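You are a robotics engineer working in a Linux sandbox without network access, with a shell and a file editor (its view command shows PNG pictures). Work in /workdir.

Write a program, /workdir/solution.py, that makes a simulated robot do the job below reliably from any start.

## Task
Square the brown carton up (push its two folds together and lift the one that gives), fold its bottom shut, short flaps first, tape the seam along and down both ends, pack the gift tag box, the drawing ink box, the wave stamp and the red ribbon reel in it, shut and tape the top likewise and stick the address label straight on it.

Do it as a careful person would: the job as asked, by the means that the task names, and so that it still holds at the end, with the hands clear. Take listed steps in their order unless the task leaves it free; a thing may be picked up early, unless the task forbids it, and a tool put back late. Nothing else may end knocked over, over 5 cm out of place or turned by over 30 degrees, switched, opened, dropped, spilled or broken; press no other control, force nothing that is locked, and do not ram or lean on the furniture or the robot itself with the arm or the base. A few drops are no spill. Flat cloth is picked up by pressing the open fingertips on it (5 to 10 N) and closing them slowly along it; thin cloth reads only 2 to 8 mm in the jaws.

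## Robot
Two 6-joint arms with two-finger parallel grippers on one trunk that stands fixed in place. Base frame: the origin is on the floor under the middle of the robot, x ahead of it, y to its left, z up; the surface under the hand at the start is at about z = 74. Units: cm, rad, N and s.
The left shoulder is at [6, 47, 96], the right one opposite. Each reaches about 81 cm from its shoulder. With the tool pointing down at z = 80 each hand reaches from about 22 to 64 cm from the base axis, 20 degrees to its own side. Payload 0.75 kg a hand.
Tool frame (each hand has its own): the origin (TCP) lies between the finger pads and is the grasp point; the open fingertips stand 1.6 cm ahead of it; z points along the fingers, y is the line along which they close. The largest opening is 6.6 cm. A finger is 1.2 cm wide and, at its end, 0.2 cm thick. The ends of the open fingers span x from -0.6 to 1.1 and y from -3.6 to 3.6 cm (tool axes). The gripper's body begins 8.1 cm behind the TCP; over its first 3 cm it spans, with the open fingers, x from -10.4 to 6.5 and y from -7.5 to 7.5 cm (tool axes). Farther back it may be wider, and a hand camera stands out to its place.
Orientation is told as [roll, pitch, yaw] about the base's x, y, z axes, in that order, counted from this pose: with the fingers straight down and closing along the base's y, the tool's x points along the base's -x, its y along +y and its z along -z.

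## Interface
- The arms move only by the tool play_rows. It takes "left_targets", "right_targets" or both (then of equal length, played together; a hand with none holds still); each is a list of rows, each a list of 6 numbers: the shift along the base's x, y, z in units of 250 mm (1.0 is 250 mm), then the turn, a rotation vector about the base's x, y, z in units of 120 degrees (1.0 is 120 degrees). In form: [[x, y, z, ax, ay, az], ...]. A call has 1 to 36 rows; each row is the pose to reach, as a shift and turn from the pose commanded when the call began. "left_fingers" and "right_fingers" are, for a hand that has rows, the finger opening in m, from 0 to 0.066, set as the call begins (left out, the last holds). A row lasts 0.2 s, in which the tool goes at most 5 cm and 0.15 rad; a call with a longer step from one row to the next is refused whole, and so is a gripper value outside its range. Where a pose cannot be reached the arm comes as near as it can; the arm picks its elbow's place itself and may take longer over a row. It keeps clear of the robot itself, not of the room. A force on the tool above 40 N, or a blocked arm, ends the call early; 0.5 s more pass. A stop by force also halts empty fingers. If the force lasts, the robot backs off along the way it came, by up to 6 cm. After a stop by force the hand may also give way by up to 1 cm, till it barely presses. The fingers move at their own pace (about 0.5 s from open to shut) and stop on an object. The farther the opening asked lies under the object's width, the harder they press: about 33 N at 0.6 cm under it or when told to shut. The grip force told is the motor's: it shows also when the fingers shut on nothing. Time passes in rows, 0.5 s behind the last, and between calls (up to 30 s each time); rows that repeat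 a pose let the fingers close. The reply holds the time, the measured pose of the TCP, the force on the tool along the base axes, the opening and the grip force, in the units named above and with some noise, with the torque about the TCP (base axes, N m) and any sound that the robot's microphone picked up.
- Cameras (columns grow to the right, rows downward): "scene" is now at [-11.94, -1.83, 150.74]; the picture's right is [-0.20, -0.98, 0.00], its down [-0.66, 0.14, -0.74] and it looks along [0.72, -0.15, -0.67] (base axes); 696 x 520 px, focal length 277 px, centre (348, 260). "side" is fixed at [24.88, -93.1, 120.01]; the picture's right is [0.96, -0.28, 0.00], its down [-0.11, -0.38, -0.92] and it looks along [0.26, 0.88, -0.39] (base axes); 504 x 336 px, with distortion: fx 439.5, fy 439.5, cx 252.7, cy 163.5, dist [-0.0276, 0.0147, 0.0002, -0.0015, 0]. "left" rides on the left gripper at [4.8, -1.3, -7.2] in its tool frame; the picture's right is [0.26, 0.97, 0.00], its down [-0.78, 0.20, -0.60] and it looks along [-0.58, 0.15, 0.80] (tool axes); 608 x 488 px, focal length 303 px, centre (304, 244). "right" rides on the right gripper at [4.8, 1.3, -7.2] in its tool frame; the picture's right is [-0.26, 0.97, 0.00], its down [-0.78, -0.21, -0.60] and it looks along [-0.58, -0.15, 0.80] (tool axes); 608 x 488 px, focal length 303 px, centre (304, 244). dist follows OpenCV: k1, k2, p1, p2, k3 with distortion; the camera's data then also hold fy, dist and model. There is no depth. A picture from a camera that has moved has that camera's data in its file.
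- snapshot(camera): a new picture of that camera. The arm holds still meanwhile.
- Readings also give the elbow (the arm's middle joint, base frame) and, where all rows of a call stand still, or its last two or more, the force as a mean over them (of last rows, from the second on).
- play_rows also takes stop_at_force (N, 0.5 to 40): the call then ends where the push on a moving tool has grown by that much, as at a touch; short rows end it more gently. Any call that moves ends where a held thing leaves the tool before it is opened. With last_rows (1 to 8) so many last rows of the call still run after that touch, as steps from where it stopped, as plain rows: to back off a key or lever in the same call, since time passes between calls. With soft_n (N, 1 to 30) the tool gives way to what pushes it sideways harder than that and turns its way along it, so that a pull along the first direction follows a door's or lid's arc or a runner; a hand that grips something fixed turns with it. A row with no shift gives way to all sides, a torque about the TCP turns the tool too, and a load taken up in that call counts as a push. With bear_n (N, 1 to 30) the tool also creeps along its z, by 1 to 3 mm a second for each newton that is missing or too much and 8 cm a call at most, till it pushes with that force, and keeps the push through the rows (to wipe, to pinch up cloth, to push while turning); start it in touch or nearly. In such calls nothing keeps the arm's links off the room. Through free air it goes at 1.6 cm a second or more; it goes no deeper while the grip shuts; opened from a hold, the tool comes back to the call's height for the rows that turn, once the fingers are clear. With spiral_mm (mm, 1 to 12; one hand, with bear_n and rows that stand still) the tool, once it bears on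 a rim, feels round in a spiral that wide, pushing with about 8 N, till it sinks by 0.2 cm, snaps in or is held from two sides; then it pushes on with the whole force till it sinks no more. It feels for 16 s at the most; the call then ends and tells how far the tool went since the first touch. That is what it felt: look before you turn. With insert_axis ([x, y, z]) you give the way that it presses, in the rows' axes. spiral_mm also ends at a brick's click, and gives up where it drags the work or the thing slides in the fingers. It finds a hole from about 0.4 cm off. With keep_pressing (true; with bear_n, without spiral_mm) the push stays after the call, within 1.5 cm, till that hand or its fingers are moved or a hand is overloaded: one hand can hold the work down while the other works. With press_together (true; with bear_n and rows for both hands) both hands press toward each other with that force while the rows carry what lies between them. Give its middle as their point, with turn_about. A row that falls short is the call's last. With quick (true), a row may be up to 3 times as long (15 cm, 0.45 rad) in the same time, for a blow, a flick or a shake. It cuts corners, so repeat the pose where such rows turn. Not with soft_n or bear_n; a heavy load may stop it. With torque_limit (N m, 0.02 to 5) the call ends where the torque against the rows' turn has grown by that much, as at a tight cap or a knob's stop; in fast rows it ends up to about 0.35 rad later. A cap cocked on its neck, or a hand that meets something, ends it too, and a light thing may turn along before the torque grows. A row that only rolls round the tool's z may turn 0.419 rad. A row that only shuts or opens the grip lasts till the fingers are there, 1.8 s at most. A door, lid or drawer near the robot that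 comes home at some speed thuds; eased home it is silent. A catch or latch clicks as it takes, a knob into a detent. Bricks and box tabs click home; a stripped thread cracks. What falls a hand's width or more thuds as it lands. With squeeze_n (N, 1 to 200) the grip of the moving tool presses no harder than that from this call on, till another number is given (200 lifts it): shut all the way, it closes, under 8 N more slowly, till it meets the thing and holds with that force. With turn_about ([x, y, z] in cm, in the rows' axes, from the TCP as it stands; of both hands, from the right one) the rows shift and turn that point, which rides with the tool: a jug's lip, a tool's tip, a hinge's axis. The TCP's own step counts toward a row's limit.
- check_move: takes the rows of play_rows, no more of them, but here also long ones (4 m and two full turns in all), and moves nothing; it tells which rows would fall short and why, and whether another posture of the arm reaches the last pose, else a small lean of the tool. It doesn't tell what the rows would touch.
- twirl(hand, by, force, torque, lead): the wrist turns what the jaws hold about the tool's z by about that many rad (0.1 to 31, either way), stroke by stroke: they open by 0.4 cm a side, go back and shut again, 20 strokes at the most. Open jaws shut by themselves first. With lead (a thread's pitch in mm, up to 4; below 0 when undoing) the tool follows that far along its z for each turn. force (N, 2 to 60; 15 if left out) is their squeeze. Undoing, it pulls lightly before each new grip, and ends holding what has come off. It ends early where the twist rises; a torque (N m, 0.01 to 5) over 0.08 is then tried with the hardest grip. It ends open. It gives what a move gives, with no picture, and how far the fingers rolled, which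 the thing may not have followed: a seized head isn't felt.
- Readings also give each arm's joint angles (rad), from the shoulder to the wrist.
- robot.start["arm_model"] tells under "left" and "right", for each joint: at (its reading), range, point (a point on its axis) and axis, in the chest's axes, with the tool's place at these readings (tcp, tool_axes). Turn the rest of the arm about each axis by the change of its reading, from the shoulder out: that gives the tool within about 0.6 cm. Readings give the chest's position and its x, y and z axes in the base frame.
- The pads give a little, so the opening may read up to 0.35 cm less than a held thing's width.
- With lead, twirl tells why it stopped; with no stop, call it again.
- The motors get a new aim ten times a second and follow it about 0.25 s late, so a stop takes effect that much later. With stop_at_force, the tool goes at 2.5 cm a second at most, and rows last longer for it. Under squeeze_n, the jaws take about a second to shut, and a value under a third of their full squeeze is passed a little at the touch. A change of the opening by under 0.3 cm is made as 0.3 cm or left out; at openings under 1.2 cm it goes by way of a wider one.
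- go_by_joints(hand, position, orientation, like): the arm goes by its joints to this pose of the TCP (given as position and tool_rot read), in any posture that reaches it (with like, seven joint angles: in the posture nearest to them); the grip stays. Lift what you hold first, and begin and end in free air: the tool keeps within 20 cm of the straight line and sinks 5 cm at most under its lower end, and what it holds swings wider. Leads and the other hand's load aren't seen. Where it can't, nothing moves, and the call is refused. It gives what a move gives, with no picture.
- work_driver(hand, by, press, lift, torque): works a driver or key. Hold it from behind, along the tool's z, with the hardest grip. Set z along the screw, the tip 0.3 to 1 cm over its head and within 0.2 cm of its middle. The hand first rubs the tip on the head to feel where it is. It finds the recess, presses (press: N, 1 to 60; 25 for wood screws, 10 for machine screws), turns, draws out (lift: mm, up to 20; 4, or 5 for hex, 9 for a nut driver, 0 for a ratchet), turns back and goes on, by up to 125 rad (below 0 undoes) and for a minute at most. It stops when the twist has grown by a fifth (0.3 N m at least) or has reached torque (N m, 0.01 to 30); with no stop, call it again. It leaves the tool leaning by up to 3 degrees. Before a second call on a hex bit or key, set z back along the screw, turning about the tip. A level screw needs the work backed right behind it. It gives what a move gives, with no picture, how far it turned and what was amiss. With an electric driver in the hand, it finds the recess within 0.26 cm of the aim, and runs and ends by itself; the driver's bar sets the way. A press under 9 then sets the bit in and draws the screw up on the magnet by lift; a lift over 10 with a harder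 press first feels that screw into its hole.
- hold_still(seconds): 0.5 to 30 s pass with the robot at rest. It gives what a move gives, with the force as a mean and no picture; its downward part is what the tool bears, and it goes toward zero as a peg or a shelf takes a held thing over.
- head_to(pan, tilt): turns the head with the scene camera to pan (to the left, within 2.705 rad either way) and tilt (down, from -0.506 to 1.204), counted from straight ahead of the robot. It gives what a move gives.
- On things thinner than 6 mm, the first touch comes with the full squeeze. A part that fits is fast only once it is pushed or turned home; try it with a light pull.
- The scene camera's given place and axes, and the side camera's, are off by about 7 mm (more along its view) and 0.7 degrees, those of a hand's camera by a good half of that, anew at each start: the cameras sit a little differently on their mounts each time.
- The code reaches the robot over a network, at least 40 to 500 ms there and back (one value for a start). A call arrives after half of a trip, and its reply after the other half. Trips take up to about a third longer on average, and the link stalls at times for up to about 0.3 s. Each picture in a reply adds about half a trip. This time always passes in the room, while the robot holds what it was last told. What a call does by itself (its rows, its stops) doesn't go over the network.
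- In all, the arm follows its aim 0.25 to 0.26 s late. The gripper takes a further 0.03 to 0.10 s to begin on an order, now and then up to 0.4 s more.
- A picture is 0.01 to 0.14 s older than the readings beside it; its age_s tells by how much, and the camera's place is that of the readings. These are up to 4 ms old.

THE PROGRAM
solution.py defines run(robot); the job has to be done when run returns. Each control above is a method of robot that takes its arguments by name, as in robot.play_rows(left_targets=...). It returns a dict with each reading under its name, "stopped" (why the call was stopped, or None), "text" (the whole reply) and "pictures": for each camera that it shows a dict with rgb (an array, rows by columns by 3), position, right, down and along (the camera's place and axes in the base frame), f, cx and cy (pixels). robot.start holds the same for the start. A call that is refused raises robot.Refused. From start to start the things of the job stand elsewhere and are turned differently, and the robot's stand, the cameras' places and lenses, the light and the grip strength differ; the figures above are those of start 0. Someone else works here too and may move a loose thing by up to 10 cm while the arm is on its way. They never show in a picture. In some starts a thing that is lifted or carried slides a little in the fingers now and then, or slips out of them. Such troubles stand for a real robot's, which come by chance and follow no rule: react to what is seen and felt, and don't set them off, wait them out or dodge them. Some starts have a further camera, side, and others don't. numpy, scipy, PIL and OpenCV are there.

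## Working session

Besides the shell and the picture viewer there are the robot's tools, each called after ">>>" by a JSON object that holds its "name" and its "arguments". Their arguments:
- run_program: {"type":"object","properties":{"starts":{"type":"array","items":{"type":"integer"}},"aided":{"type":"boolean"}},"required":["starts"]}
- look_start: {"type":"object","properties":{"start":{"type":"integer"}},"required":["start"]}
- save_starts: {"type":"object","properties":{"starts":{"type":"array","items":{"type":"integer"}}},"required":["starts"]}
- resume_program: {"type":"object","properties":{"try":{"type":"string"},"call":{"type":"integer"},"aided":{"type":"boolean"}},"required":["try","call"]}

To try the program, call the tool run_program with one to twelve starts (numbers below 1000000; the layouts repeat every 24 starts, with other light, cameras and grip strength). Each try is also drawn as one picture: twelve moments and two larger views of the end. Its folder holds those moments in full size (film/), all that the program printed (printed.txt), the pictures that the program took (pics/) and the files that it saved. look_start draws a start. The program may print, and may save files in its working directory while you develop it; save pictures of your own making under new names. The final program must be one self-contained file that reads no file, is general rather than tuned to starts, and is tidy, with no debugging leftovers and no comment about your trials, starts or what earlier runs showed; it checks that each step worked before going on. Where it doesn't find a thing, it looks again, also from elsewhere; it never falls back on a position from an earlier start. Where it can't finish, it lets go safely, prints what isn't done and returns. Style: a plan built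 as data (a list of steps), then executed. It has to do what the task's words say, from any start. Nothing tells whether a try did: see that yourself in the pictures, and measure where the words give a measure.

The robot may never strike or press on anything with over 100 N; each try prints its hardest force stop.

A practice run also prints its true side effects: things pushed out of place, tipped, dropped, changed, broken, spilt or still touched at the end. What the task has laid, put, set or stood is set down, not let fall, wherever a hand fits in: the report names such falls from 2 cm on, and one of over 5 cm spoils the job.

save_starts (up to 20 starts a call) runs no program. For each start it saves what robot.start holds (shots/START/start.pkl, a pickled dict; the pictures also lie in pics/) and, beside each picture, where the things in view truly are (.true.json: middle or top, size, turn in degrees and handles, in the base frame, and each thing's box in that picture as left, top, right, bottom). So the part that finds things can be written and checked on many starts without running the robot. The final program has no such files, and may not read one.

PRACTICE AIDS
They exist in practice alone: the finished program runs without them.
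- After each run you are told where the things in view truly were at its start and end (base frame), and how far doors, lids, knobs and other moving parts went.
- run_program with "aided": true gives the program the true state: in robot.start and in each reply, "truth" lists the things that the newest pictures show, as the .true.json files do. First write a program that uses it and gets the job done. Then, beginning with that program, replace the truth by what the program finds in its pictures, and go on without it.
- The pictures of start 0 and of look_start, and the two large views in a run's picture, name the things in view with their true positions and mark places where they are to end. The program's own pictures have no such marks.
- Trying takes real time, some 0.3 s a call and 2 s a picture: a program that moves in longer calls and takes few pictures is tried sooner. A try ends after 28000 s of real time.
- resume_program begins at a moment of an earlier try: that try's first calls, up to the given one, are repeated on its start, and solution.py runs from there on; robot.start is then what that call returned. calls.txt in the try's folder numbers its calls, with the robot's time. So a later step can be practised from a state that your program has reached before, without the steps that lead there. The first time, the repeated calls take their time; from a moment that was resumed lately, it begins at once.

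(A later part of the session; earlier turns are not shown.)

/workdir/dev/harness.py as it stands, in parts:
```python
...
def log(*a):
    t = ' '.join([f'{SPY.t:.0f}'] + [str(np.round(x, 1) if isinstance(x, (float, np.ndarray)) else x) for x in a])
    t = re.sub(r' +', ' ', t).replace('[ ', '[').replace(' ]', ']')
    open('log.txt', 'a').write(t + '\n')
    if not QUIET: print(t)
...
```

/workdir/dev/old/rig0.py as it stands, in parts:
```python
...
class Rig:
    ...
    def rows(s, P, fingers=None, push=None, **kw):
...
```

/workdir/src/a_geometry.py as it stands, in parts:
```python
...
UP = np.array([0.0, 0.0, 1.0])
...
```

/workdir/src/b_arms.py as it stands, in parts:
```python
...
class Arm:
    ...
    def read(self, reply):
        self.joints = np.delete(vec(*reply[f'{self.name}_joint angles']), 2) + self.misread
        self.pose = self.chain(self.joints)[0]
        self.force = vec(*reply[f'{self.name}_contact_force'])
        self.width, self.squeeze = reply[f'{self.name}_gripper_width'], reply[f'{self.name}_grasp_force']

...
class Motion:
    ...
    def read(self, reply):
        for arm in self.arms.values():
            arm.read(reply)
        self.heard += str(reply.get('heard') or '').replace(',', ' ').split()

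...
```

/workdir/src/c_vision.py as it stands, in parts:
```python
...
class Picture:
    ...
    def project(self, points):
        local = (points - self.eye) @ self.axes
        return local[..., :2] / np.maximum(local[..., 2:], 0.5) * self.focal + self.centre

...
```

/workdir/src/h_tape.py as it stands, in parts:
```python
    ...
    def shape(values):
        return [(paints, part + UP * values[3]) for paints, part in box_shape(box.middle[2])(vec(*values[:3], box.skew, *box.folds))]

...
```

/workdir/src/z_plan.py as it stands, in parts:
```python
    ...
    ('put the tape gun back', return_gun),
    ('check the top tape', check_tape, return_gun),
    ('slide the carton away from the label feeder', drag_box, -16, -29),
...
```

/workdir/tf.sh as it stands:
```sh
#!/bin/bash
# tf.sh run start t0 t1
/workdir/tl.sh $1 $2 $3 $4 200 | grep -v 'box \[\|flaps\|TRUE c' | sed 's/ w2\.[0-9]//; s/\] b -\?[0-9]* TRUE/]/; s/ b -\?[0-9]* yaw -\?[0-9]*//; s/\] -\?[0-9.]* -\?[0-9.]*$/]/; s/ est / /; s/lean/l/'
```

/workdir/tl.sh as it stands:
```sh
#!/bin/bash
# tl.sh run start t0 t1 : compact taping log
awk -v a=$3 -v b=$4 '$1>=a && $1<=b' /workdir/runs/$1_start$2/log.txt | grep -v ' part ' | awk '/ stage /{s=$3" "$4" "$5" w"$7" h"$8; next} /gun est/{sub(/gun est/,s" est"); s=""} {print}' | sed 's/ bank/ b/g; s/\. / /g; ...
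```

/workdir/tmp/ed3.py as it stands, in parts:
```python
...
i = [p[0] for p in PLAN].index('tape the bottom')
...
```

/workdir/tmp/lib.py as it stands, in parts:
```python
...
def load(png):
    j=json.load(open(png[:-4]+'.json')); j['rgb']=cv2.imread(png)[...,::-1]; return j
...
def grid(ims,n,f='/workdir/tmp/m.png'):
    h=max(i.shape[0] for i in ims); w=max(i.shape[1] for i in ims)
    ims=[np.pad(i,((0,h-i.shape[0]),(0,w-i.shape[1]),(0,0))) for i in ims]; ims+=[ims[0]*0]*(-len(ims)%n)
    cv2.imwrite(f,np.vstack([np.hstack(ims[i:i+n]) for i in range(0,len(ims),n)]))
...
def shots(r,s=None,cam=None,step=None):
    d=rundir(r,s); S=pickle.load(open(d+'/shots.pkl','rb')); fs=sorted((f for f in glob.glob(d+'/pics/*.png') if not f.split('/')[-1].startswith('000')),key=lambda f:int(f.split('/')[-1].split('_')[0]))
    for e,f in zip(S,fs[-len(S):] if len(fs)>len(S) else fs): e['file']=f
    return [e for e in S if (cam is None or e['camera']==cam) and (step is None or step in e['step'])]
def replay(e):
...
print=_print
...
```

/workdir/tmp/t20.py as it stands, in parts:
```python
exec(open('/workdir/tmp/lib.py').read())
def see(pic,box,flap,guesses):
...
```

```bash
cd /workdir && cat tmp/lib.py | head -40; python3 - <<'EOF'
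import pickle
for s in (0,1,2,3,4,5,6,7,8,10,12,16):
    e=pickle.load(open(f'/workdir/runs/088_start{s}/steps.pkl','rb'))[0]
    print(s,[v for k,v in e['job'][1] if k=='edge'],end='; ')
EOF
grep -n -E "LONG_HINGE|FLAP" src/d_things.py | head
```

```text
import glob,json,pickle,time,sys
for f in sorted(glob.glob('/workdir/src/*.py')): exec(compile(open(f).read(),f,'exec'))
np.set_printoptions(precision=2,suppress=True,linewidth=170)
def load(png):
    j=json.load(open(png[:-4]+'.json')); j['rgb']=cv2.imread(png)[...,::-1]; return j
def truth(s):
    T={}
    for f in glob.glob(f'/workdir/shots/{s}/pics/*.true.json'):
        t=json.load(open(f))
        for e in (t if isinstance(t,list) else t.get('things',t)): T[e['name']]=e
    return T
def draw(pic,parts,sc=3,pad=12,size=None,im=None,text=''):
    px=np.vstack([pic.project(p) for _,p in parts]); lo=np.floor(px.min(0)-pad).astype(int); hi=np.ceil(px.max(0)+pad).astype(int)
    if size:
        m=(lo+hi)//2; r=int((hi-lo).max()/2); lo=m-r; hi=m+r; sc=size/(2*r)
    src=(pic.rgb if im is None else np.dstack([im*255]*3))[...,::-1]
    M=np.float32([[sc,0,(-lo[0])*sc],[0,sc,(-lo[1])*sc]]); o=cv2.warpAffine(np.ascontiguousarray(src),M,(size,size) if size else tuple(((hi-lo)*sc).astype(int)),flags=cv2.INTER_CUBIC)
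    o=(255*(o.clip(0,255)/255)**.75).astype(np.uint8)
    for n,rows in outline_samples(pic,parts).items():
        P=px[rows[:,0].astype(int)]*(1-rows[:,2:3])+px[rows[:,1].astype(int)]*rows[:,2:3]
        for p in P: cv2.circle(o,tuple(((p-lo)*sc).round().astype(int).tolist()),0 if size and size<200 else 1,(255,0,255),-1)
    cv2.putText(o,text,(2,11),0,.38,(0,255,255),1)
    return o
def grid(ims,n,f='/workdir/tmp/m.png'):
    h=max(i.shape[0] for i in ims); w=max(i.shape[1] for i in ims)
    ims=[np.pad(i,((0,h-i.shape[0]),(0,w-i.shape[1]),(0,0))) for i in ims]; ims+=[ims[0]*0]*(-len(ims)%n)
    cv2.imwrite(f,np.vstack([np.hstack(ims[i:i+n]) for i in range(0,len(ims),n)]))
exec(open('/workdir/dev/harness.py').read())
def rundir(r,s=None):
    L=sorted(glob.glob('/workdir/runs/%s_start%s'%('*' if r=='l' else '%03d'%int(r),'*' if s is None else s)))
    return L[-1]
def shots(r,s=None,cam=None,step=None):
    d=rundir(r,s); S=pickle.load(open(d+'/shots.pkl','rb')); fs=sorted((f for f in glob.glob(d+'/pics/*.png') if not f.split('/')[-1].startswith('000')),key=lambda f:int(f.split('/')[-1].split('_')[0]))
    for e,f in zip(S,fs[-len(S):] if len(fs)>len(S) else fs): e['file']=f
    return [e for e in S if (cam is None or e['camera']==cam) and (step is None or step in e['step'])]
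def replay(e):
    class Rb:
        def snapshot(s,camera):
            return dict(e.get('reply',{}),pictures={camera:dict(e['raw'],rgb=cv2.imread(e['file'])[...,::-1])})
    job=object.__new__(Job); job.__dict__.update(thaw(e['job'])); job.left,job.right=job.arms['left'],job.arms['right']; job.robot=Rb()
0 [30.0]; 1 [29.75]; 2 [29.75]; 3 [29.75]; 4 [30.5]; 5 [34.75]; 6 [30.25]; 7 [30.25]; 8 [30.0]; 10 [29.75]; 12 [30.25]; 16 [25.0]; 4:LENGTH, WIDTH, BOARD, FLAP = 20.0, 14.0, 0.35, 7.05
5:LONG_HINGE, SHORT_HINGE = 5.07, 4.68
85:    walls = [(left, right, -UP, LONG_HINGE), (left + lean, right + lean, UP, LONG_HINGE),
87:    return [('card', placed(panel(a - vec(hinge + FLAP, 0, 0), b - vec(hinge + FLAP, 0, 0), vec(2 * (hinge + FLAP), 0, 0), n), values, values[4]))
96:        sides = [(across * sign * WIDTH / 2, along * LENGTH, vec(0, sign, 0), LONG_HINGE) for sign in (1, -1)]
99:                 + UP * (TABLE - middle_height)] if middle_height < TABLE + FLAP else []
103:            parts.append(panel(a, b, (UP * cosd(fold) - outward * sind(fold)) * FLAP, outward * cosd(fold) + UP * sind(fold)))
```

```bash
cd /workdir && ls runs/088_start10/film/; python3 - <<'EOF'
import cv2,glob,numpy as np
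fs=sorted(glob.glob('/workdir/runs/088_start10/film/*.png'))
ims=[cv2.imread(f) for f in fs]; print([i.shape for i in ims][:14])
sel=ims[8:12]
h=min(i.shape[0] for i in sel)
cv2.imwrite('/workdir/tmp/m.png',np.vstack([np.hstack(sel[:2]),np.hstack(sel[2:])]))
EOF
```

```text
00_0s.png
01_395s.png
02_521s.png
03_641s.png
04_658s.png
05_705s.png
06_712s.png
07_754s.png
08_869s.png
09_1016s.png
10_1094s.png
11_1171s.png
[(400, 640, 3), (400, 640, 3), (400, 640, 3), (400, 640, 3), (400, 640, 3), (400, 640, 3), (400, 640, 3), (400, 640, 3), (400, 640, 3), (400, 640, 3), (400, 640, 3), (400, 640, 3)]
```

View /workdir/tmp/m.png

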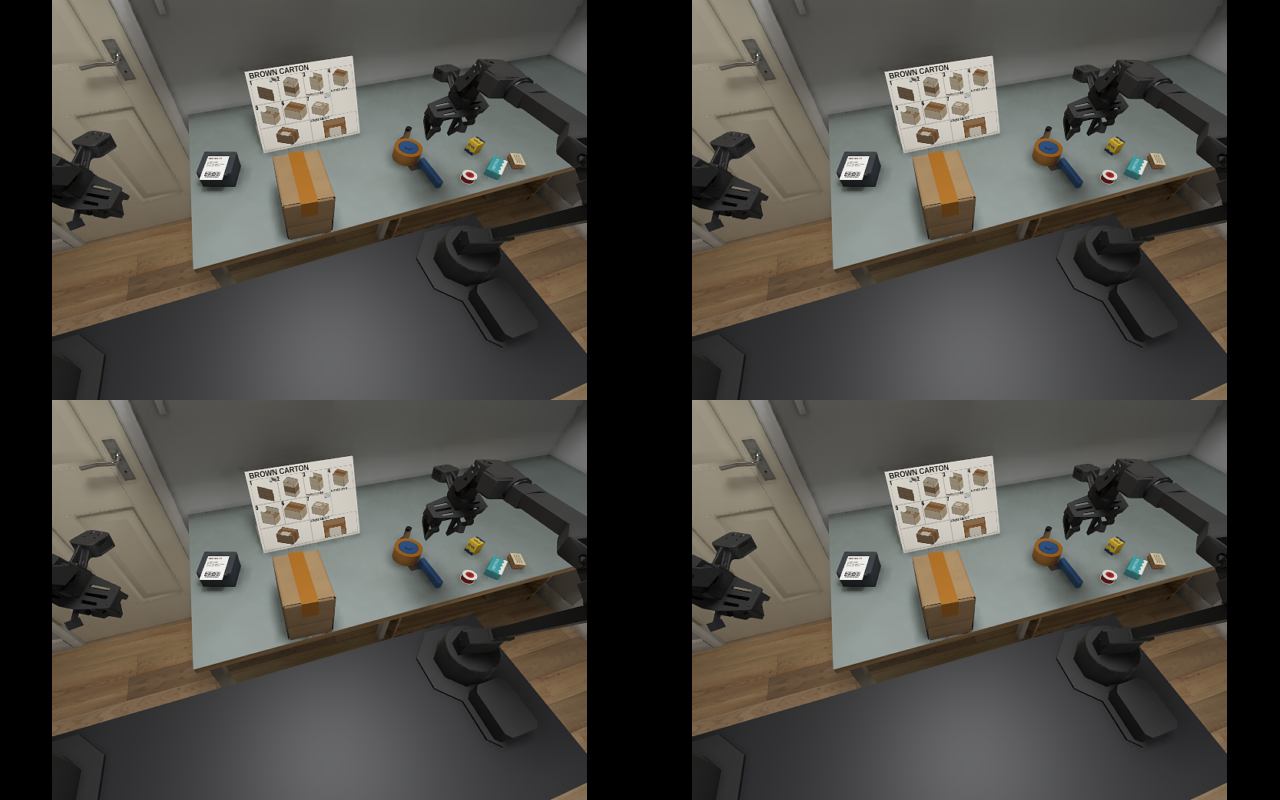

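```bash
cd /workdir && awk '$1>=783 && $1<=822' runs/088_start3/log.txt | grep -E 'TRUE|squeezed' | cut -c1-150; echo; awk '$1>=775 && $1<=900' runs/088_start16/log.txt | grep -E 'TRUE|squeezed' | cut -c1-150; echo; for s in 0 6; do grep -A1 risen runs/088_start$s/log.txt | grep TRUE; done; grep -h -i -E "slid|slip" runs/088_start{3,16,10,7}/text.txt | sort | uniq -c | head
```

```text
783 squeezed L [45.3 -5.8 83.3] d [0.3 0.2 0.1] F [-3. 15. 2.] w 0.0 R [44.5 -23.9 83.2] d [0.4 -0.1 -0.] F [-4. -12. 3.] w 4.0
785 TRUE c [44.1 -14.6 86.5] ex -4.5 ez [-0.01, -0.06, -1.0] th 88 bb90 fb90 lb90
796 TRUE c [44.2 -14.6 86.1] ex -3.3 ez [0.0, -0.0, -1.0] th 88 bb90 fb90 lb90
807 squeezed L [44.8 -5.7 83.2] d [0.3 0. 0.] F [1. 13. 1.] w 0.0 R [43.9 -23.8 83.2] d [0.2 -0.3 -0.] F [-4. -14. 1.] w 4.0
809 TRUE c [44. -14. 91.3] ex -4.4 ez [-0.01, -0.15, -0.99] th 88 bb90 fb90 lb90
818 low TRUE c [45.5 -14.6 80.3] ex 176.1 ez [0.01, 0.01, 1.0] th 88 bb90 fb90 lb90

780 squeezed L [49.1 -3.2 85.8] d [0.3 -0.2 0.9] F [-3. 7. 2.] w 0.0 R [43.1 -19.7 84.5] d [-0. -0.1 -0.1] F [-4. -5. 2.] w 6.6
792 TRUE c [44.6 -14.9 86.1] ex -3.5 ez [0.0, -0.0, -1.0] th 88 bb87 fb87 lb90
804 squeezed L [45.1 -6.3 84.] d [0.2 -0.1 0.8] F [-3. 11. 2.] w 0.0 R [44.6 -24.1 83.1] d [0.3 -0.2 -0.] F [-4. -8. 2.] w 4.0
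806 TRUE c [44.6 -15.1 86.1] ex -3.3 ez [0.0, 0.0, -1.0] th 88 bb87 fb87 lb90
817 TRUE c [44.6 -15.2 86.1] ex -2.9 ez [0.0, 0.0, -1.0] th 88 bb87 fb87 lb90
830 squeezed L [45.4 -6.6 84.1] d [0.5 -0.2 0.9] F [-3. 15. 2.] w 0.0 R [44.8 -24.3 83.2] d [0.4 -0.2 0.1] F [-4. -13. 2.] w 4.0
832 TRUE c [44.7 -15.2 86.1] ex -3.5 ez [0.0, -0.0, -1.0] th 88 bb87 fb87 lb90
843 TRUE c [44.8 -15.1 86.1] ex -1.9 ez [0.0, -0.0, -1.0] th 88 bb87 fb87 lb90
856 squeezed L [45.9 -6.5 83.9] d [0.9 -0.1 0.7] F [-3. 20. 1.] w 0.0 R [44.8 -24.3 83.1] d [0.2 -0.1 -0.] F [-4. -16. 2.] w 4.0
858 TRUE c [44.5 -15.1 86.1] ex -2.3 ez [0.0, -0.0, -1.0] th 88 bb87 fb87 lb90
875 TRUE c [44.6 -15.2 86.1] ex -1.6 ez [-0.0, -0.0, -1.0] th 88 bb87 fb87 lb90
886 squeezed L [45. -6.6 83.4] d [0.3 -0.1 0.2] F [-4. 16. 2.] w 0.0 R [44.6 -24.2 83.1] d [0.1 0. -0.1] F [-3. -12. 2.] w 4.0
888 TRUE c [44.6 -14.8 92.2] ex -1.8 ez [-0.01, -0.17, -0.99] th 88 bb87 fb87 lb90
898 low TRUE c [45.3 -15.7 81.7] ex 178.7 ez [0.0, 0.06, 1.0] th 88 bb87 fb87 lb90

858 TRUE c [42.8 -14.5 92.2] ex -3.3 ez [-0.01, -0.14, -0.99] th 87 bb90 fb90 lb90 rb90
900 TRUE c [43.3 -14.6 92.2] ex -3.5 ez [-0.02, -0.15, -0.99] th 87 bb90 fb89 ft7 lb90 rb90
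```

```bash
cd /workdir && grep -h VAR runs/090_start{2,5}/log.txt | cut -d' ' -f3- | cut -c1-60 | head -34 | paste - - 
```

```text
0 -35 0 moved 1.0 F [3. 6. 3.] tilt [34.8 -0.5]	0 -17 0 moved 1.0 F [-3. -6. 11.] tilt [17.1 0.4]
0 0 0 moved 1.0 F [5. 5. 5.] tilt [-0.2 0.1]	0 17 0 moved 1.0 F [-5. -4. 11.] tilt [-16.7 0.1]
0 -30 9 moved 1.1 F [4. 6. 6.] tilt [29.5 -7.8]	0 0 9 moved 1.1 F [-3. -5. 10.] tilt [0.3 -9.]
0 30 9 moved 1.0 F [4. 3. 3.] tilt [-30. -8.1]	0 0 25 moved 1.0 F [-4. -6. 11.] tilt [0.4 -24.9]
4 -35 0 moved 1.0 F [4. 6. 5.] tilt [34.7 -0.6]	4 -17 0 moved 1.0 F [-4. -6. 9.] tilt [17.2 0.1]
4 0 0 moved 1.1 F [5. 5. 4.] tilt [-0.2 -0.1]	4 17 0 moved 1.1 F [-4. -6. 13.] tilt [-16.9 -0.1]
4 35 0 moved 1.0 F [4. 4. 3.] tilt [-34.8 0.2]	4 0 4 moved 1.1 F [-3. -5. 11.] tilt [0.2 -3.7]
4 -17 15 moved 1.0 F [4. 5. 3.] tilt [16.9 -14.3]	4 17 15 moved 1.0 F [-4. -4. 12.] tilt [-16.9 -14.1]
0 -25 0 moved 1.2 F [4. 7. 7.] tilt [24.6 -0.3]	0 -8 0 moved 1.1 F [-6. -6. 9.] tilt [8.2 -0.1]
0 8 0 moved 1.3 F [6. 5. 6.] tilt [-8.2 -0.4]	0 25 0 moved 1.0 F [-6. -5. 11.] tilt [-24.4 -0.2]
0 -18 9 moved 1.2 F [4. 6. 5.] tilt [18. -9.]	0 18 9 moved 1.3 F [-6. -4. 10.] tilt [-17.7 -8.5]
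0 -25 25 moved 1.2 F [4. 5. 4.] tilt [24.7 -22.5]	0 25 25 moved 1.0 F [-4. -5. 8.] tilt [-24.9 -22.8]
4 -25 0 moved 1.2 F [5. 4. 3.] tilt [25.2 -0.1]	4 -8 0 moved 1.1 F [-3. -4. 9.] tilt [8. 0.2]
4 8 0 moved 1.2 F [5. 6. 4.] tilt [-7.8 -0.]	4 25 0 moved 1.1 F [-4. -6. 8.] tilt [-25.2 -0.1]
4 -17 4 moved 1.2 F [7. 5. 6.] tilt [17.5 -3.7]	4 17 4 moved 1.0 F [-4. -4. 8.] tilt [-17. -4.3]
4 0 15 moved 1.1 F [5. 5. 7.] tilt [0.1 -14.5]	0 40 9 moved 1.0 F [-3. -5. 9.] tilt [-40. -7.1]
```

```bash
cd /workdir && grep -E "blues|TROUBLE" runs/088_start4/log.txt | cut -c1-100; grep -h blues runs/088_start{0,1,2,3,5,6,7,8,10,12,16}/log.txt | awk '$3<-15 || $4<-15 || $8<-15' | cut -c1-70; ./tf.sh 088 4 640 730 | cut -c1-150
```

```text
744 blues -55 -55 -57 -57 -59 -59 -60 -61 -60 -60 -3 0
909 TROUBLE in check the bottom tape : the tape did not cover the seam ['check_tape:2104']
921 blues -54 -55 -56 -57 -58 -59 -60 -60 -61 -59 -3 -1
1072 TROUBLE in check the bottom tape : the tape did not cover the seam ['check_tape:2104']
1084 blues -55 -54 -56 -58 -57 -60 -60 -60 -60 -61 -4 0
1234 TROUBLE in check the bottom tape : the tape did not cover the seam ['check_tape:2104']
1246 blues -54 -54 -56 -57 -57 -59 -60 -59 -61 -61 -4 2
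1391 TROUBLE in check the bottom tape : the tape did not cover the seam ['check_tape:2104']
816 blues -60 -59 -58 -59 -61 -63 -63 -65 -62 -64 -32 -28
1519 blues -58 -57 -57 -59 -60 -61 -60 -62 -63 -63 -22 -20
746 blues -57 -57 -57 -58 -61 -60 -62 -61 -62 -63 -29 -27
1354 blues -56 -55 -56 -56 -57 -58 -58 -58 -61 -60 -36 -31
608 blues -59 -57 -59 -59 -61 -62 -61 -60 -63 -63 -39 -38
1269 blues -58 -57 -58 -58 -58 -61 -61 -63 -62 -62 -28 -26
747 blues -57 -57 -59 -61 -58 -60 -63 -62 -62 -63 -33 -34
1337 blues -57 -55 -55 -56 -58 -58 -61 -60 -60 -60 -23 -19
697 blues -56 -56 -57 -59 -57 -58 -58 -61 -61 -61 -46 -42
1376 blues -55 -56 -58 -57 -58 -60 -59 -61 -60 -61 -52 -55
706 blues -57 -58 -59 -60 -59 -61 -63 -61 -61 -62 0 0
862 blues -56 -57 -57 -57 -60 -59 -62 -63 -61 -62 -31 -31
1454 blues -55 -57 -59 -58 -59 -60 -62 -63 -62 -62 -27 -25
739 blues -57 -58 -59 -60 -61 -62 -62 -64 -62 -64 -35 -34
1597 blues -57 -57 -60 -59 -61 -61 -61 -63 -64 -62 -28 -24
666 blues -58 -56 -58 -57 -60 -60 -61 -60 -61 -61 -34 -33
753 blues -58 -57 -58 -59 -60 -61 -61 -60 -61 -61 -38 -35
795 blues -55 -56 -56 -57 -58 -59 -60 -61 -61 -62 -56 -52
767 blues -62 -60 -59 -66 -63 -65 -62 -64 -63 -63 -34 -31
1457 blues -60 -63 -61 -63 -60 -60 -60 -60 -63 -63 -18 -21
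640 14.5 -6 0 h0 [14.3 -0.2 -5.6] [13 -0.3 -6] l -1 F [0 0 -1]
642 11.6 -6 0 h0 [11 -0.5 -6.7] [11.5 -0.3 -7.4] l 4 F [9 6 -4]
644 11.6 -4 3 h1 [11 -0.2 -4.3] [11.6 -0.2 -5] l 6 F [9 4 -5]
646 11.6 -2 6 h2 [11 -0 -2.2] [11.7 0.2 -2.8] l 9 F [6 2 -7]
648 11.6 0 9 h3 [11 0.3 0.3] [11.6 0.6 -0.3] l 13 F [5 2 -4]
650 11.7 2 12 h3 [11.9 0.3 2.1] [10.6 0.3 1.6] l 11 F [2 5 -3]
652 8.8 2 17 h3 [9.1 -0.2 1.8] [7.9 -0.5 1.3] l 16 F [2 9 -2]
654 8.4 1.3 18 h4 [8.9 -0.3 1.8] [7.6 -0.6 1.2] l 18 F [3 5 4]
656 7 1.3 21 h5 [7.2 -0.6 1.4] [6.1 -0.8 1.2] l 21 F [1 6 4]
658 5.3 1.3 24 h6 [5.4 -0.1 1.4] [4.1 -0.5 1.2] l 24 F [1 5 5]
666 felt left 0.5 0.11
670 2 1.3 30 h7 [1.7 -0.2 1.2] [0.4 -0.5 1.2] l 29 F [1 4 3]
673 -1.5 1.3 36 h8 [-1.4 -0.2 1.1] [-2.2 -0.6 1.2] l 37 F [1 -1 3]
675 -5 1.3 42 h9 [-5 0 1] [-5.5 -0.3 1.2] l 44 F [2 -4 1]
678 -7.5 1.3 45 h10 [-7.4 0.1 1.1] [-7.8 -0.3 1.1] l 48 F [2 -4 1]
685 felt left 0.5 0.01
689 -9 1.3 47 h11 [-9.1 -1 1] [-9.3 -0.2 1.1] l 50 F [3 -3 1]
691 -10.3 1.3 48 h11 [-11.7 -0.6 -0.5] [-13.4 0.6 -1.6] l 43 F [2 -4 -4]
693 -12.8 0.8 51 h11 [-12.1 1.3 1.8] [-13.7 2.8 0.6] l 49 F [4 -5 -6]
695 -12.9 -1.5 54 h11 [-12.5 1.1 -1] [-14 2.4 -2.2] l 52 F [0 -0 -2]
697 -11.6 -1.7 56 h11 [-10 0.3 -1.6] [-11.7 1.6 -3.1] l 55 F [-5 5 -4]
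699 -11.6 -3.1 59 h11 [-10.3 -0.1 -2.6] [-11.8 1.5 -4.9] l 54 F [-4 1 -2]
700 -11.6 -4.5 61 h11 [-11 0 -4.2] [-11.7 1.7 -6.6] l 55 F [-5 0 -2]
702 -11.6 -5.8 61 h11 [-11.5 -0.4 -5.9] [-11.6 1.9 -8.1] l 55 F [-4 -1 -2]
705 -11.6 -5.8 46 h0 [-11.8 0.2 -6.1] [-12.3 2.7 -8.1] l 41 F [-8 6 -4]
707 -11.6 -5.8 36 h0 [-12.3 0.8 -5.7] [-13.4 1.3 -7.5] l 30 F [-7 6 -2]
708 -11.8 -5.8 30 h0 [-13 0.6 -5.4] [-14.3 1.1 -7.1] l 24 F [-9 4 1]
710 -12 -5.8 24 h0 [-13.6 0.3 -5.2] [-15 0.9 -6.5] l 17 F [-10 4 4]
713 heard snap
721 #515 tape the bottom
```

```bash
cd /workdir && grep -n -i "stamp" runs/088_start8/log.txt | cut -d: -f2- | cut -c1-190 | head -24
```

```text
66 wave stamp right 27 30 0 moved [0.1 0.1] 1 z -0.1 err [0. 0.3]
71 wave stamp right 28 30 0 moved [-0. 0.1] 0 z -0.1 err [-0.1 0.4]
948 lies wave stamp 3 [(0, 0), (55, 59), (80, 62), (88, 96)]
948 wave stamp right -54 22 0 moved [-8.3 -3.9] -35 z -0.0 err [-7.4 -3.9]
953 wave stamp right -89 22 0 moved [-0.3 2.3] -1 z -0.0 err [-7.8 -1.6]
956 lies wave stamp 0 [(98, 79), (76, 77), (93, 97), (95, 97)]
956 lost wave stamp False
961 search wave stamp (0, [36.0, -91.0, 124.0], 100, 78) (3, [36.0, -91.0, 124.0], 100, 78)
966 lies wave stamp 2 [(0, 0), (24, 59), (88, 65), (83, 97)]
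966 wave stamp right -56 22 0 moved [-1.4 3.8] 1 z 0.6 err [-1.2 3.]
970 lies wave stamp 0 [(82, 77), (41, 59), (42, 62), (82, 77)]
970 wave stamp right -55 22 0 moved [1.8 -2.9] 0 z -0.2 err [0.6 0.1]
974 lies wave stamp 3 [(0, 0), (50, 57), (81, 59), (82, 97)]
974 wave stamp right -55 22 0 moved [-8.2 -2.] -35 z 0.0 err [-7.6 -1.9]
974 TROUBLE in pack the wave stamp : the wave stamp does not stay where it is seen ['pack:2244', 'pick:1223']
988 wave stamp right -89 22 0 moved [-0.1 1.8] 0 z -0.0 err [-7.7 -0.1]
990 lies wave stamp 0 [(65, 76), (100, 75), (61, 76), (95, 97)]
990 lost wave stamp False
996 search wave stamp (0, [36.0, -91.0, 124.0], 100, 78) (3, [36.0, -91.0, 124.0], 100, 78)
1001 wave stamp right -56 22 0 moved [-7.7 -0.8] -33 z 0.0 err [-7.5 -1.6]
1006 wave stamp right -89 22 0 moved [-0.2 2.] 0 z -0.0 err [-7.7 0.3]
1010 lies wave stamp 0 [(100, 82), (83, 81), (21, 46), (97, 97)]
1010 lost wave stamp False
1016 search wave stamp (0, [36.0, -91.0, 124.0], 100, 78) (3, [36.0, -91.0, 124.0], 100, 78)
```

```bash
cd /workdir && tail -5 tmp/lib.py; python3 - <<'EOF'
exec(open('tmp/lib.py').read())
S=[e for e in shots(88,8,'right','wave stamp')][:3]
ims=[cv2.resize(cv2.imread(e['file']),(456,366)) for e in S]
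T=[e for e in shots(88,4,'scene','check the bottom')][1]
im=cv2.imread(T['file']); ims.append(cv2.resize(im[120:340,200:440],(400,366),interpolation=cv2.INTER_CUBIC))
T=[e for e in shots(88,4,'scene','tape the bottom') if 688<e['t']<711]
for e in T[1:2]+T[3:4]+T[5:6]+T[7:8]+T[9:10]:
    im=cv2.imread(e['file']); ims.append(cv2.resize(im[100:340,200:460],(400,366),interpolation=cv2.INTER_CUBIC))
grid(ims,3)
print([(round(e['t']),e['truth'].get('wave stamp',{}).get('centre')) for e in S])
EOF
```

```text
    return job,job.look(e['camera'])
print=_print
def tc(*a,**k): pass
def log(*a): print(*[np.round(x,1) if isinstance(x,(float,np.ndarray)) else x for x in a])
np.set_printoptions(precision=2)
[(948, [36.1, -90.0, 75.3]), (953, [36.1, -90.0, 75.3]), (956, [36.1, -90.0, 75.3])]
```

View /workdir/tmp/m.png

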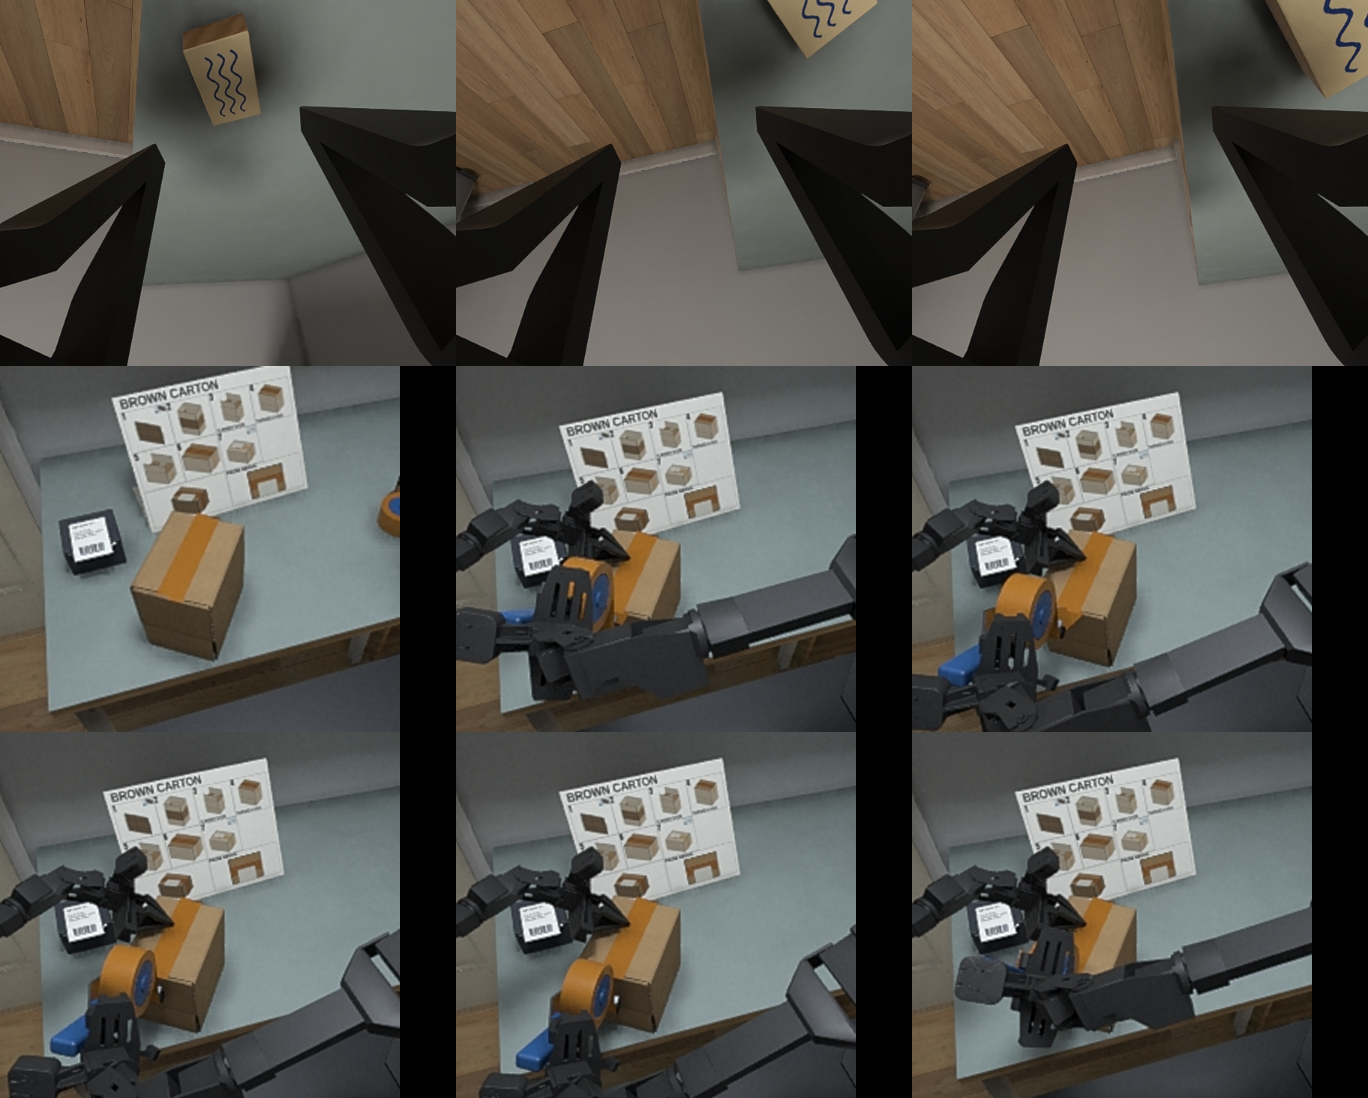

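```bash
cd /workdir && cat tf.sh; f(){ echo "== $1 $2"; ./tf.sh 088 $1 $2 $3 | awk '$2<=-7.5 || /snap/' | cut -c1-110; }; f 0 730 800; f 2 540 600; f 4 830 900; f 6 640 690; f 6 790 840
```

```text
#!/bin/bash
# tf.sh run start t0 t1
/workdir/tl.sh $1 $2 $3 $4 200 | grep -v 'box \[\|flaps\|TRUE c' | sed 's/ w2\.[0-9]//; s/\] b -\?[0-9]* TRUE/]/; s/ b -\?[0-9]* yaw -\?[0-9]*//; s/\] -\?[0-9.]* -\?[0-9.]*$/]/; s/ est / /; s/lean/l/'
== 0 730
740 -7.5 1.3 45 h9 [-7.4 -0 1.2] [-6.8 0.3 1.1] l 47 F [3 -5 2]
753 -9 1.3 47 h10 [-9.1 -0.6 1.2] [-8.5 -0.2 1.2] l 50 F [3 -4 1]
756 -10.3 1.3 48 h11 [-10.8 0.2 1.1] [-10 0.9 1.1] l 50 F [-0 2 3]
758 -12.8 0.8 51 h11 [-12.4 0.7 1.9] [-12.2 1.5 1.3] l 51 F [5 -6 -6]
761 -12.9 -1.5 54 h11 [-12.7 0.5 -0.9] [-12.5 1.2 -1.6] l 54 F [-1 1 -2]
763 -11.6 -1.7 56 h12 [-11.4 0.2 -1.3] [-11.7 1.1 -2.4] l 55 F [-5 1 -2]
765 -11.6 -3.1 59 h13 [-11.4 0.2 -2.8] [-11.6 1.1 -4.1] l 57 F [-4 -0 -2]
768 -11.6 -4.5 61 h13 [-11.5 -0.4 -4.6] [-11.7 0.9 -6.1] l 58 F [-3 -2 -2]
770 -11.6 -5.8 61 h13 [-11.7 -0.1 -6] [-11.7 1.3 -7.6] l 58 F [-7 3 -4]
773 -11.6 -5.8 46 h0 [-11.3 -0 -6.1] [-11.6 1.7 -7.3] l 45 F [-8 7 -5]
775 -11.6 -5.8 36 h0 [-12.2 0.5 -5.7] [-12.7 2.1 -6.8] l 34 F [-8 6 -2]
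778 -11.8 -5.8 30 h0 [-12.8 0.2 -5.6] [-13.4 1.7 -6.6] l 29 F [-9 3 -1]
780 -12 -5.8 24 h0 [-13.7 0.3 -5.4] [-14.3 1.6 -6.3] l 22 F [-11 4 0]
785 heard snap
791 #488 tape the bottom
== 2 540
547 -7.5 1.3 45 h9 [-7.4 0 1.2] [-6.7 0.2 1.2] l 47 F [2 -5 1]
557 -9 1.3 47 h10 [-9.1 0.1 1.1] [-8.4 0 1.2] l 49 F [3 -4 2]
559 -10.3 1.3 48 h11 [-10.4 0 1.2] [-9.6 -0.1 1.3] l 50 F [3 -5 2]
561 -12.8 0.8 51 h11 [-12.7 0.4 1.8] [-12.6 0.6 1.3] l 51 F [3 -5 -5]
563 -12.9 -1.5 54 h11 [-12.8 0.4 -1.1] [-12.6 0.7 -1.5] l 54 F [0 -1 -2]
564 -11.6 -1.7 56 h12 [-11.5 0.2 -1.3] [-11.6 0.7 -2.1] l 55 F [-4 -0 -1]
566 -11.6 -3.1 59 h13 [-11.3 0.2 -3] [-11.7 0.6 -4.1] l 56 F [-4 2 -2]
568 -11.6 -4.5 61 h13 [-11.6 -0 -4.5] [-11.7 0.3 -5.6] l 58 F [-4 -0 -1]
569 -11.6 -5.8 61 h13 [-11.6 -0 -5.7] [-11.8 0.5 -7] l 58 F [-5 1 -1]
571 -11.6 -5.8 46 h0 [-11.5 -0 -6.4] [-11.7 0.6 -7.3] l 44 F [-6 6 -6]
573 -11.6 -5.8 36 h0 [-12.2 0.4 -5.7] [-12.4 0.6 -6.5] l 34 F [-8 5 -3]
575 -11.8 -5.8 30 h0 [-12.8 0.3 -5.5] [-13.1 0.5 -6.2] l 27 F [-7 5 -2]
576 -12 -5.8 24 h0 [-13.6 0.3 -5.3] [-13.8 0.3 -5.9] l 21 F [-8 3 1]
581 heard snap
586 #433 tape the bottom
== 4 830
849 -7.5 1.3 45 h9 [-7.4 0 1] [-7.6 -0.2 1.2] l 48 F [4 -4 1]
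863 -9 1.3 47 h10 [-9 -0.9 1] [-9 -0.2 1.2] l 51 F [3 -5 1]
865 -10.3 1.3 48 h10 [-11.8 -0.5 -0.3] [-13.2 0.5 -1.5] l 43 F [3 -2 -4]
867 -12.8 0.8 51 h10 [-12.2 1.3 1.9] [-13.7 2.7 0.7] l 49 F [4 -6 -5]
869 -12.9 -1.5 54 h10 [-12.4 1.1 -1] [-13.7 2.4 -2.2] l 53 F [-0 1 -1]
871 -11.6 -1.7 56 h10 [-9.9 0.3 -1.5] [-11.6 1.7 -3] l 55 F [-4 3 -4]
873 -11.6 -3.1 59 h10 [-10.2 0 -2.6] [-11.5 1.5 -4.9] l 54 F [-2 1 -2]
875 -11.6 -4.5 61 h10 [-10.7 -1 -4.4] [-11.5 1.4 -7.1] l 54 F [-3 0 -3]
876 -11.6 -5.8 61 h10 [-11.1 -0.5 -6.4] [-11.6 2.4 -9.3] l 53 F [-7 4 -6]
879 heard snap
879 -11.6 -5.8 46 h1 [-11.9 1.3 -5.8] [-12.8 3.1 -8.4] l 38 F [-8 6 -4]
881 -11.6 -5.8 36 h1 [-12.8 0.9 -5.6] [-14 2.7 -7.6] l 27 F [-10 6 -2]
883 -11.8 -5.8 30 h1 [-13.3 0.6 -5.3] [-14.9 2.3 -7] l 21 F [-9 6 1]
== 6 640
644 -7.5 1.3 45 h8 [-7.4 -0 1.2] [-6.5 0.9 1.2] l 47 F [2 -5 3]
655 -9 1.3 47 h9 [-9.1 -0.5 1.2] [-8.1 0.9 1.2] l 49 F [2 -5 2]
656 -10.3 1.3 48 h10 [-10.2 0 1.2] [-9 1.4 1.3] l 51 F [4 -4 2]
658 -12.8 0.8 51 h10 [-12.8 0.8 1.8] [-12.3 2.9 1.4] l 52 F [3 -6 -5]
660 -12.9 -1.5 54 h10 [-13 0.4 -1.1] [-12.4 2.6 -1.5] l 55 F [1 -0 -2]
662 -11.6 -1.7 56 h10 [-11.7 0 -1.5] [-11.6 2.2 -2.5] l 55 F [-6 2 -2]
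664 -11.6 -3.1 59 h10 [-11.4 0 -2.8] [-11.5 2.2 -4.1] l 57 F [-3 -1 -3]
665 -11.6 -4.5 61 h10 [-11.6 0.4 -4.4] [-11.7 2.6 -5.8] l 58 F [-3 1 -2]
666 -11.6 -5.8 61 h10 [-11.5 -0.4 -5.7] [-11.5 2.1 -7] l 58 F [-6 2 -1]
669 -11.6 -5.8 46 h0 [-11.3 -0.1 -6.3] [-11.5 2.5 -7.4] l 44 F [-6 6 -6]
671 -11.6 -5.8 36 h0 [-12.2 0.2 -5.7] [-12.6 2.8 -6.6] l 34 F [-8 4 -4]
673 -11.8 -5.8 30 h0 [-12.7 0.4 -5.6] [-13.2 2.8 -6.5] l 28 F [-8 6 -1]
674 -12 -5.8 24 h0 [-13.3 0.4 -5.5] [-13.9 3 -6.1] l 21 F [-9 5 2]
677 heard snap
684 #505 tape the bottom
== 6 790
792 -7.5 1.3 45 h9 [-7.5 0.1 1.2] [-7.1 0.5 1.3] l 47 F [2 -3 2]
804 -9 1.3 47 h9 [-9.1 -0.6 1.2] [-8.5 0.4 1.3] l 49 F [3 -4 1]
806 -10.3 1.3 48 h10 [-10.1 0.1 1.1] [-9.6 1 1.3] l 50 F [3 -5 2]
808 -12.8 0.8 51 h10 [-12.8 0.8 1.8] [-12.6 1.9 1.4] l 51 F [4 -6 -6]
810 -12.9 -1.5 54 h10 [-12.8 0.6 -0.9] [-12.8 2 -1.4] l 54 F [0 0 -3]
811 -11.6 -1.7 56 h11 [-11.5 0.2 -1.4] [-11.6 1.3 -2.1] l 56 F [-4 0 -3]
813 -11.6 -3.1 59 h11 [-11.3 0 -2.9] [-11.6 1.3 -4.1] l 57 F [-4 0 -2]
815 -11.6 -4.5 61 h12 [-11.5 0.2 -4.5] [-11.6 1.3 -5.7] l 59 F [-5 -0 -2]
816 -11.6 -5.8 61 h12 [-11.5 -0.4 -5.7] [-11.4 1 -6.8] l 59 F [-5 1 -2]
819 -11.6 -5.8 46 h0 [-11.3 0 -6.5] [-11.7 1.6 -7.6] l 44 F [-6 6 -5]
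821 -11.6 -5.8 36 h0 [-12 0.5 -5.7] [-12.5 2 -6.6] l 34 F [-8 5 -3]
822 -11.8 -5.8 30 h0 [-12.6 0.4 -5.5] [-13.2 1.7 -6.3] l 28 F [-8 5 -1]
824 -12 -5.8 24 h0 [-13.3 0.3 -5.3] [-13.7 1.4 -5.8] l 22 F [-8 3 0]
829 heard snap
```

```bash
cd /workdir && cat > tmp/ne.py <<'EOF'
import re,glob,sys
for d in sorted(glob.glob(f'/workdir/runs/{sys.argv[1]}_start*')):
    cur=None;rows=[];st=None;parts=[]
    for l in open(d+'/log.txt'):
        w=l.split()
        if len(w)>2 and w[1]=='stage': st=(float(w[2]),float(w[3]),float(w[4]),int(w[7])); parts=[]
        elif len(w)>2 and w[1]=='part': parts.append(w[2][0]+w[3][:2])
        elif 'gun est' in l and st:
            m=re.findall(r'\[([^\]]*)\]',l); b=re.findall(r'bank (-?\d+)',l)
            if 'TRUE' in l and st[0]<=-7.5 and st[2]>=45 and st[1]>-5: rows.append((st,[float(x) for x in m[0].split()],[float(x) for x in m[1].split()],b,len(parts)))
            st=None
        elif 'snap' in l and rows:
            h=[r[0][3] for r in rows]
            print(d.split('start')[1].rjust(2),w[0].rjust(4),'al',*[f'{r[2][0]:.1f}' for r in rows[1:3]],'| true',*[f'{r[2][1]:4.1f}' for r in rows],'| est',*[f'{r[1][1]:4.1f}' for r in rows[2:]],'| b',rows[-2][3][0],rows[-2][3][1],'n',''.join(str(r[4]) for r in rows),'rips',h[-1]-h[-4]); rows=[]
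EOF
python3 tmp/ne.py 088
```

```text
 0  785 al -8.5 -10.0 | true  0.3 -0.2  0.9  1.5  1.2  1.1  1.1  0.9 | est  0.2  0.7  0.5  0.2  0.2 -0.4 | b -2 -1 n 01111112 rips 2
 0 1471 al -8.5 -9.5 | true  0.1  0.0  0.1  1.1  0.5  0.6  0.4 | est  0.2  0.9  0.2  0.1 -0.0 | b -1 0 n 1111111 rips 2Traceback (most recent call last):
  File "/workdir/tmp/ne.py", line 14, in <module>
    print(d.split('start')[1].rjust(2),w[0].rjust(4),'al',*[f'{r[2][0]:.1f}' for r in rows[1:3]],'| true',*[f'{r[2][1]:4.1f}' for r in rows],'| est',*[f'{r[1][1]:4.1f}' for r in rows[2:]],'| b',rows[-2][3][0],rows[-2][3][1],'n',''.join(str(r[4]) for r in rows),'rips',h[-1]-h[-4]); rows=[]
                                                                                                                                                                                                  ~~~~^^^^
IndexError: list index out of range
```

```bash
cd /workdir && sed -i "s/elif 'snap' in l and rows:/elif 'snap' in l and len(rows)<6: rows=[]\n        elif 'snap' in l:/" tmp/ne.py && python3 tmp/ne.py 088; grep -n -A22 "^def band_offset" src/c_vision.py
```

```text
 0  785 al -8.5 -10.0 | true  0.3 -0.2  0.9  1.5  1.2  1.1  1.1  0.9 | est  0.2  0.7  0.5  0.2  0.2 -0.4 | b -2 -1 n 01111112 rips 2
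 0 1471 al -8.5 -9.5 | true  0.1  0.0  0.1  1.1  0.5  0.6  0.4 | est  0.2  0.9  0.2  0.1 -0.0 | b -1 0 n 1111111 rips 2
 1  718 al -8.4 -10.5 | true  0.1 -0.2  0.8  1.8  1.5  1.1  1.2  1.0 | est -0.0  1.0  0.6  0.2  0.1 -0.4 | b -2 -2 n 01111112 rips 2
 1 1313 al -8.1 -9.5 | true -0.1  0.1 -0.0  1.1  0.8  0.6  0.7 | est -0.0  0.8  0.4  0.2  0.1 | b -2 -1 n 1111111 rips 2
10  718 al -8.3 -9.6 | true -0.0  0.1  0.6  0.6  0.8  0.6  0.7  0.9 | est  0.6  0.2  0.3  0.1 -0.3  0.1 | b -1 -1 n 01111111 rips 2
12  766 al -8.3 -9.5 | true  0.1 -0.2 -0.2  1.2  1.4  1.2  1.4  1.0 | est -0.2  0.5  0.4  0.2  0.4  0.1 | b -1 -2 n 00111111 rips 2
16  734 al -8.2 -9.3 | true -0.0 -0.1 -0.2 -0.0  0.4  1.1  1.5  1.9 | est  0.5  0.1  0.3 -0.0 -0.2 -0.0 | b -1 -1 n 00111111 rips 1
16 1417 al -7.9 -9.2 | true  0.1  0.0 -0.1  0.6  0.5  0.7  0.0 | est -0.1  0.6  0.3  0.4 -0.3 | b -1 -2 n 0111111 rips 2
 2  581 al -8.4 -9.6 | true  0.2  0.0 -0.1  0.6  0.7  0.7  0.6  0.3 | est  0.0  0.4  0.4  0.2  0.2 -0.0 | b -1 -1 n 01111111 rips 2
 2 1228 al -8.5 -9.7 | true  0.7 -0.1  0.0  0.8  0.7  0.4  0.4 | est  0.1  0.6  0.5  0.1  0.1 | b -1 0 n 1111111 rips 2
 3  719 al -8.5 -11.9 | true  0.0  0.1  0.2  1.7  1.5  1.5  1.0  0.9 | est -0.4  0.8  0.6  0.3  0.1 -0.3 | b -1 -2 n 01111112 rips 2
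 3 1298 al -9.1 -12.4 | true -0.0  0.7  0.2  2.1  1.4  0.7  0.6 | est -0.4  1.3  0.7  0.0 -0.1 | b -1 -1 n 1111111 rips 2
 4  713 al -9.3 -13.4 | true -0.3 -0.2  0.6  2.8  2.4  1.6  1.5  1.7 | est -0.6  1.3  1.1  0.3 -0.1  0.0 | b -1 -2 n 01111111 rips 0
 4  879 al -9.0 -13.2 | true -0.2 -0.2  0.5  2.7  2.4  1.7  1.5  1.4 | est -0.5  1.3  1.1  0.3  0.0 -1.0 | b -1 -3 n 01111112 rips 0
 4 1049 al -9.3 -13.8 | true -0.0 -0.1  0.6  2.9  2.5  2.1  1.5  1.6 | est -0.7  1.4  1.1  0.6 -0.1 -0.3 | b -1 -2 n 01111112 rips 0
 4 1205 al -9.1 -14.0 | true -0.1  0.1  1.0  3.2  2.8  1.8  1.6  1.9 | est -0.6  1.5  1.1  0.3 -0.1 -0.4 | b -1 -2 n 01111112 rips 0
 4 1367 al -8.1 -9.4 | true  0.2  0.2  0.5  2.0  2.0  1.6  1.6  1.8 | est -0.5  0.8  0.6  0.3  0.0 -0.2 | b -1 -1 n 01111112 rips 0
 5  663 al -8.8 -10.0 | true -0.1  0.0 -0.1  1.5  1.4  1.1  1.0  1.0 | est -0.5  0.8  0.6  0.3 -0.0  0.1 | b -1 -2 n 00111111 rips 3
 5 1338 al -8.5 -9.8 | true  0.2 -0.0  0.1  1.0  0.8  0.9  0.8  0.8 | est -0.1  0.7  0.4  0.2  0.1  0.0 | b -1 -2 n 01111111 rips 2
 6  677 al -8.1 -9.0 | true  0.9  0.9  1.4  2.9  2.6  2.2  2.2  2.6 | est  0.0  0.8  0.4  0.0  0.0  0.4 | b -2 -2 n 01111111 rips 0
 6  829 al -8.5 -9.6 | true  0.5  0.4  1.0  1.9  2.0  1.3  1.3  1.3 | est  0.1  0.8  0.6  0.2  0.0  0.2 | b -2 -1 n 01111111 rips 2
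 6 1414 al -8.4 -9.5 | true -0.2  0.4  0.5  1.5  1.1  0.7  0.7 | est  0.1  0.9  0.4  0.1  0.0 | b -1 -1 n 1111111 rips 2
 7  710 al -7.9 -9.1 | true -0.0  0.1  0.4  1.7  1.7  1.0  1.1  0.7 | est -0.2  0.6  0.8  0.2  0.1 -0.6 | b -2 -3 n 01111112 rips 1
 7 1553 al -8.2 -9.5 | true  0.1  0.3  0.1  1.2  1.1  0.5  0.8 | est  0.0  0.8  0.6 -0.1 -0.1 | b -1 -2 n 1111111 rips 1
 8  639 al -8.2 -9.5 | true  0.4  0.2  0.3  1.2  0.7  0.7  0.9  1.1 | est -0.0  0.7  0.3  0.2  0.0  0.1 | b -2 -2 n 00111111 rips 2
200:def band_offset(picture, paint, point, across, width):
201-    """How far across from a point the middle of a painted band lies; None unless it is seen in its full width."""
202-    steps = np.arange(-width / 2 - 4, width / 2 + 4, 0.1)
203-    like = sample(picture.paint(paint), picture.project(point + steps[:, None] * across)[None])[0]
204-    for first, last in steps[np.flatnonzero(np.diff(np.r_[0, like[1:-1] > 0.5, 0]))].reshape(-1, 2):
205-        if abs(last - first - width) < 0.8:
206-            return (first + last) / 2 + 0.05
207-    return None
208-
209-
210-@dataclass
211-class Fit:
212-    values: np.ndarray
213-    edges: float
214-    fill: float
215-    shown: float
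216-
217-    @property
218-    def good(self):
219-        return self.edges > 0.5 and self.fill > 0.4 and self.shown > 0.3
220-
221-
222-def adjust(sights, guess, spread, slacks, on_dark=False):
```

```bash
cd /workdir && cat > tmp/tail.py <<'EOF'
exec(open('/workdir/tmp/lib.py').read())
R=int(sys.argv[1]); ims=[]
for d in sorted(glob.glob('/workdir/runs/%03d_start*'%R)):
    s=int(d.split('start')[1])
    for step in ('check the bottom','check the top'):
        S=shots(R,s,'scene',step)
        if len(S)<2: continue
        e=S[-1]; job,pic=replay(e); box=job.box
        if job.right.load is not None: continue
        ups=np.arange(-9,1,0.05); ac=np.arange(-7,7,0.05)
        P=box.top-box.along*10.35+UP*ups[::-1,None,None]-box.across*ac[None,:,None]
        px=pic.project(P).astype(np.float32); im=cv2.remap(cv2.imread(e['file']),px[...,0],px[...,1],cv2.INTER_CUBIC)
        im=cv2.resize(np.clip(im*1.7,0,255).astype(np.uint8),None,fx=.6,fy=.6)
        for k in range(10): im[int((1+k)*12)-1 if k<9 else -1,:6]=255
        cv2.putText(im,f'{s}{step[10]}',(135,115),0,.45,(0,255,255),1); ims.append(im)
grid(ims,7)
EOF
python3 tmp/tail.py 88
```

```text
(no output)
```

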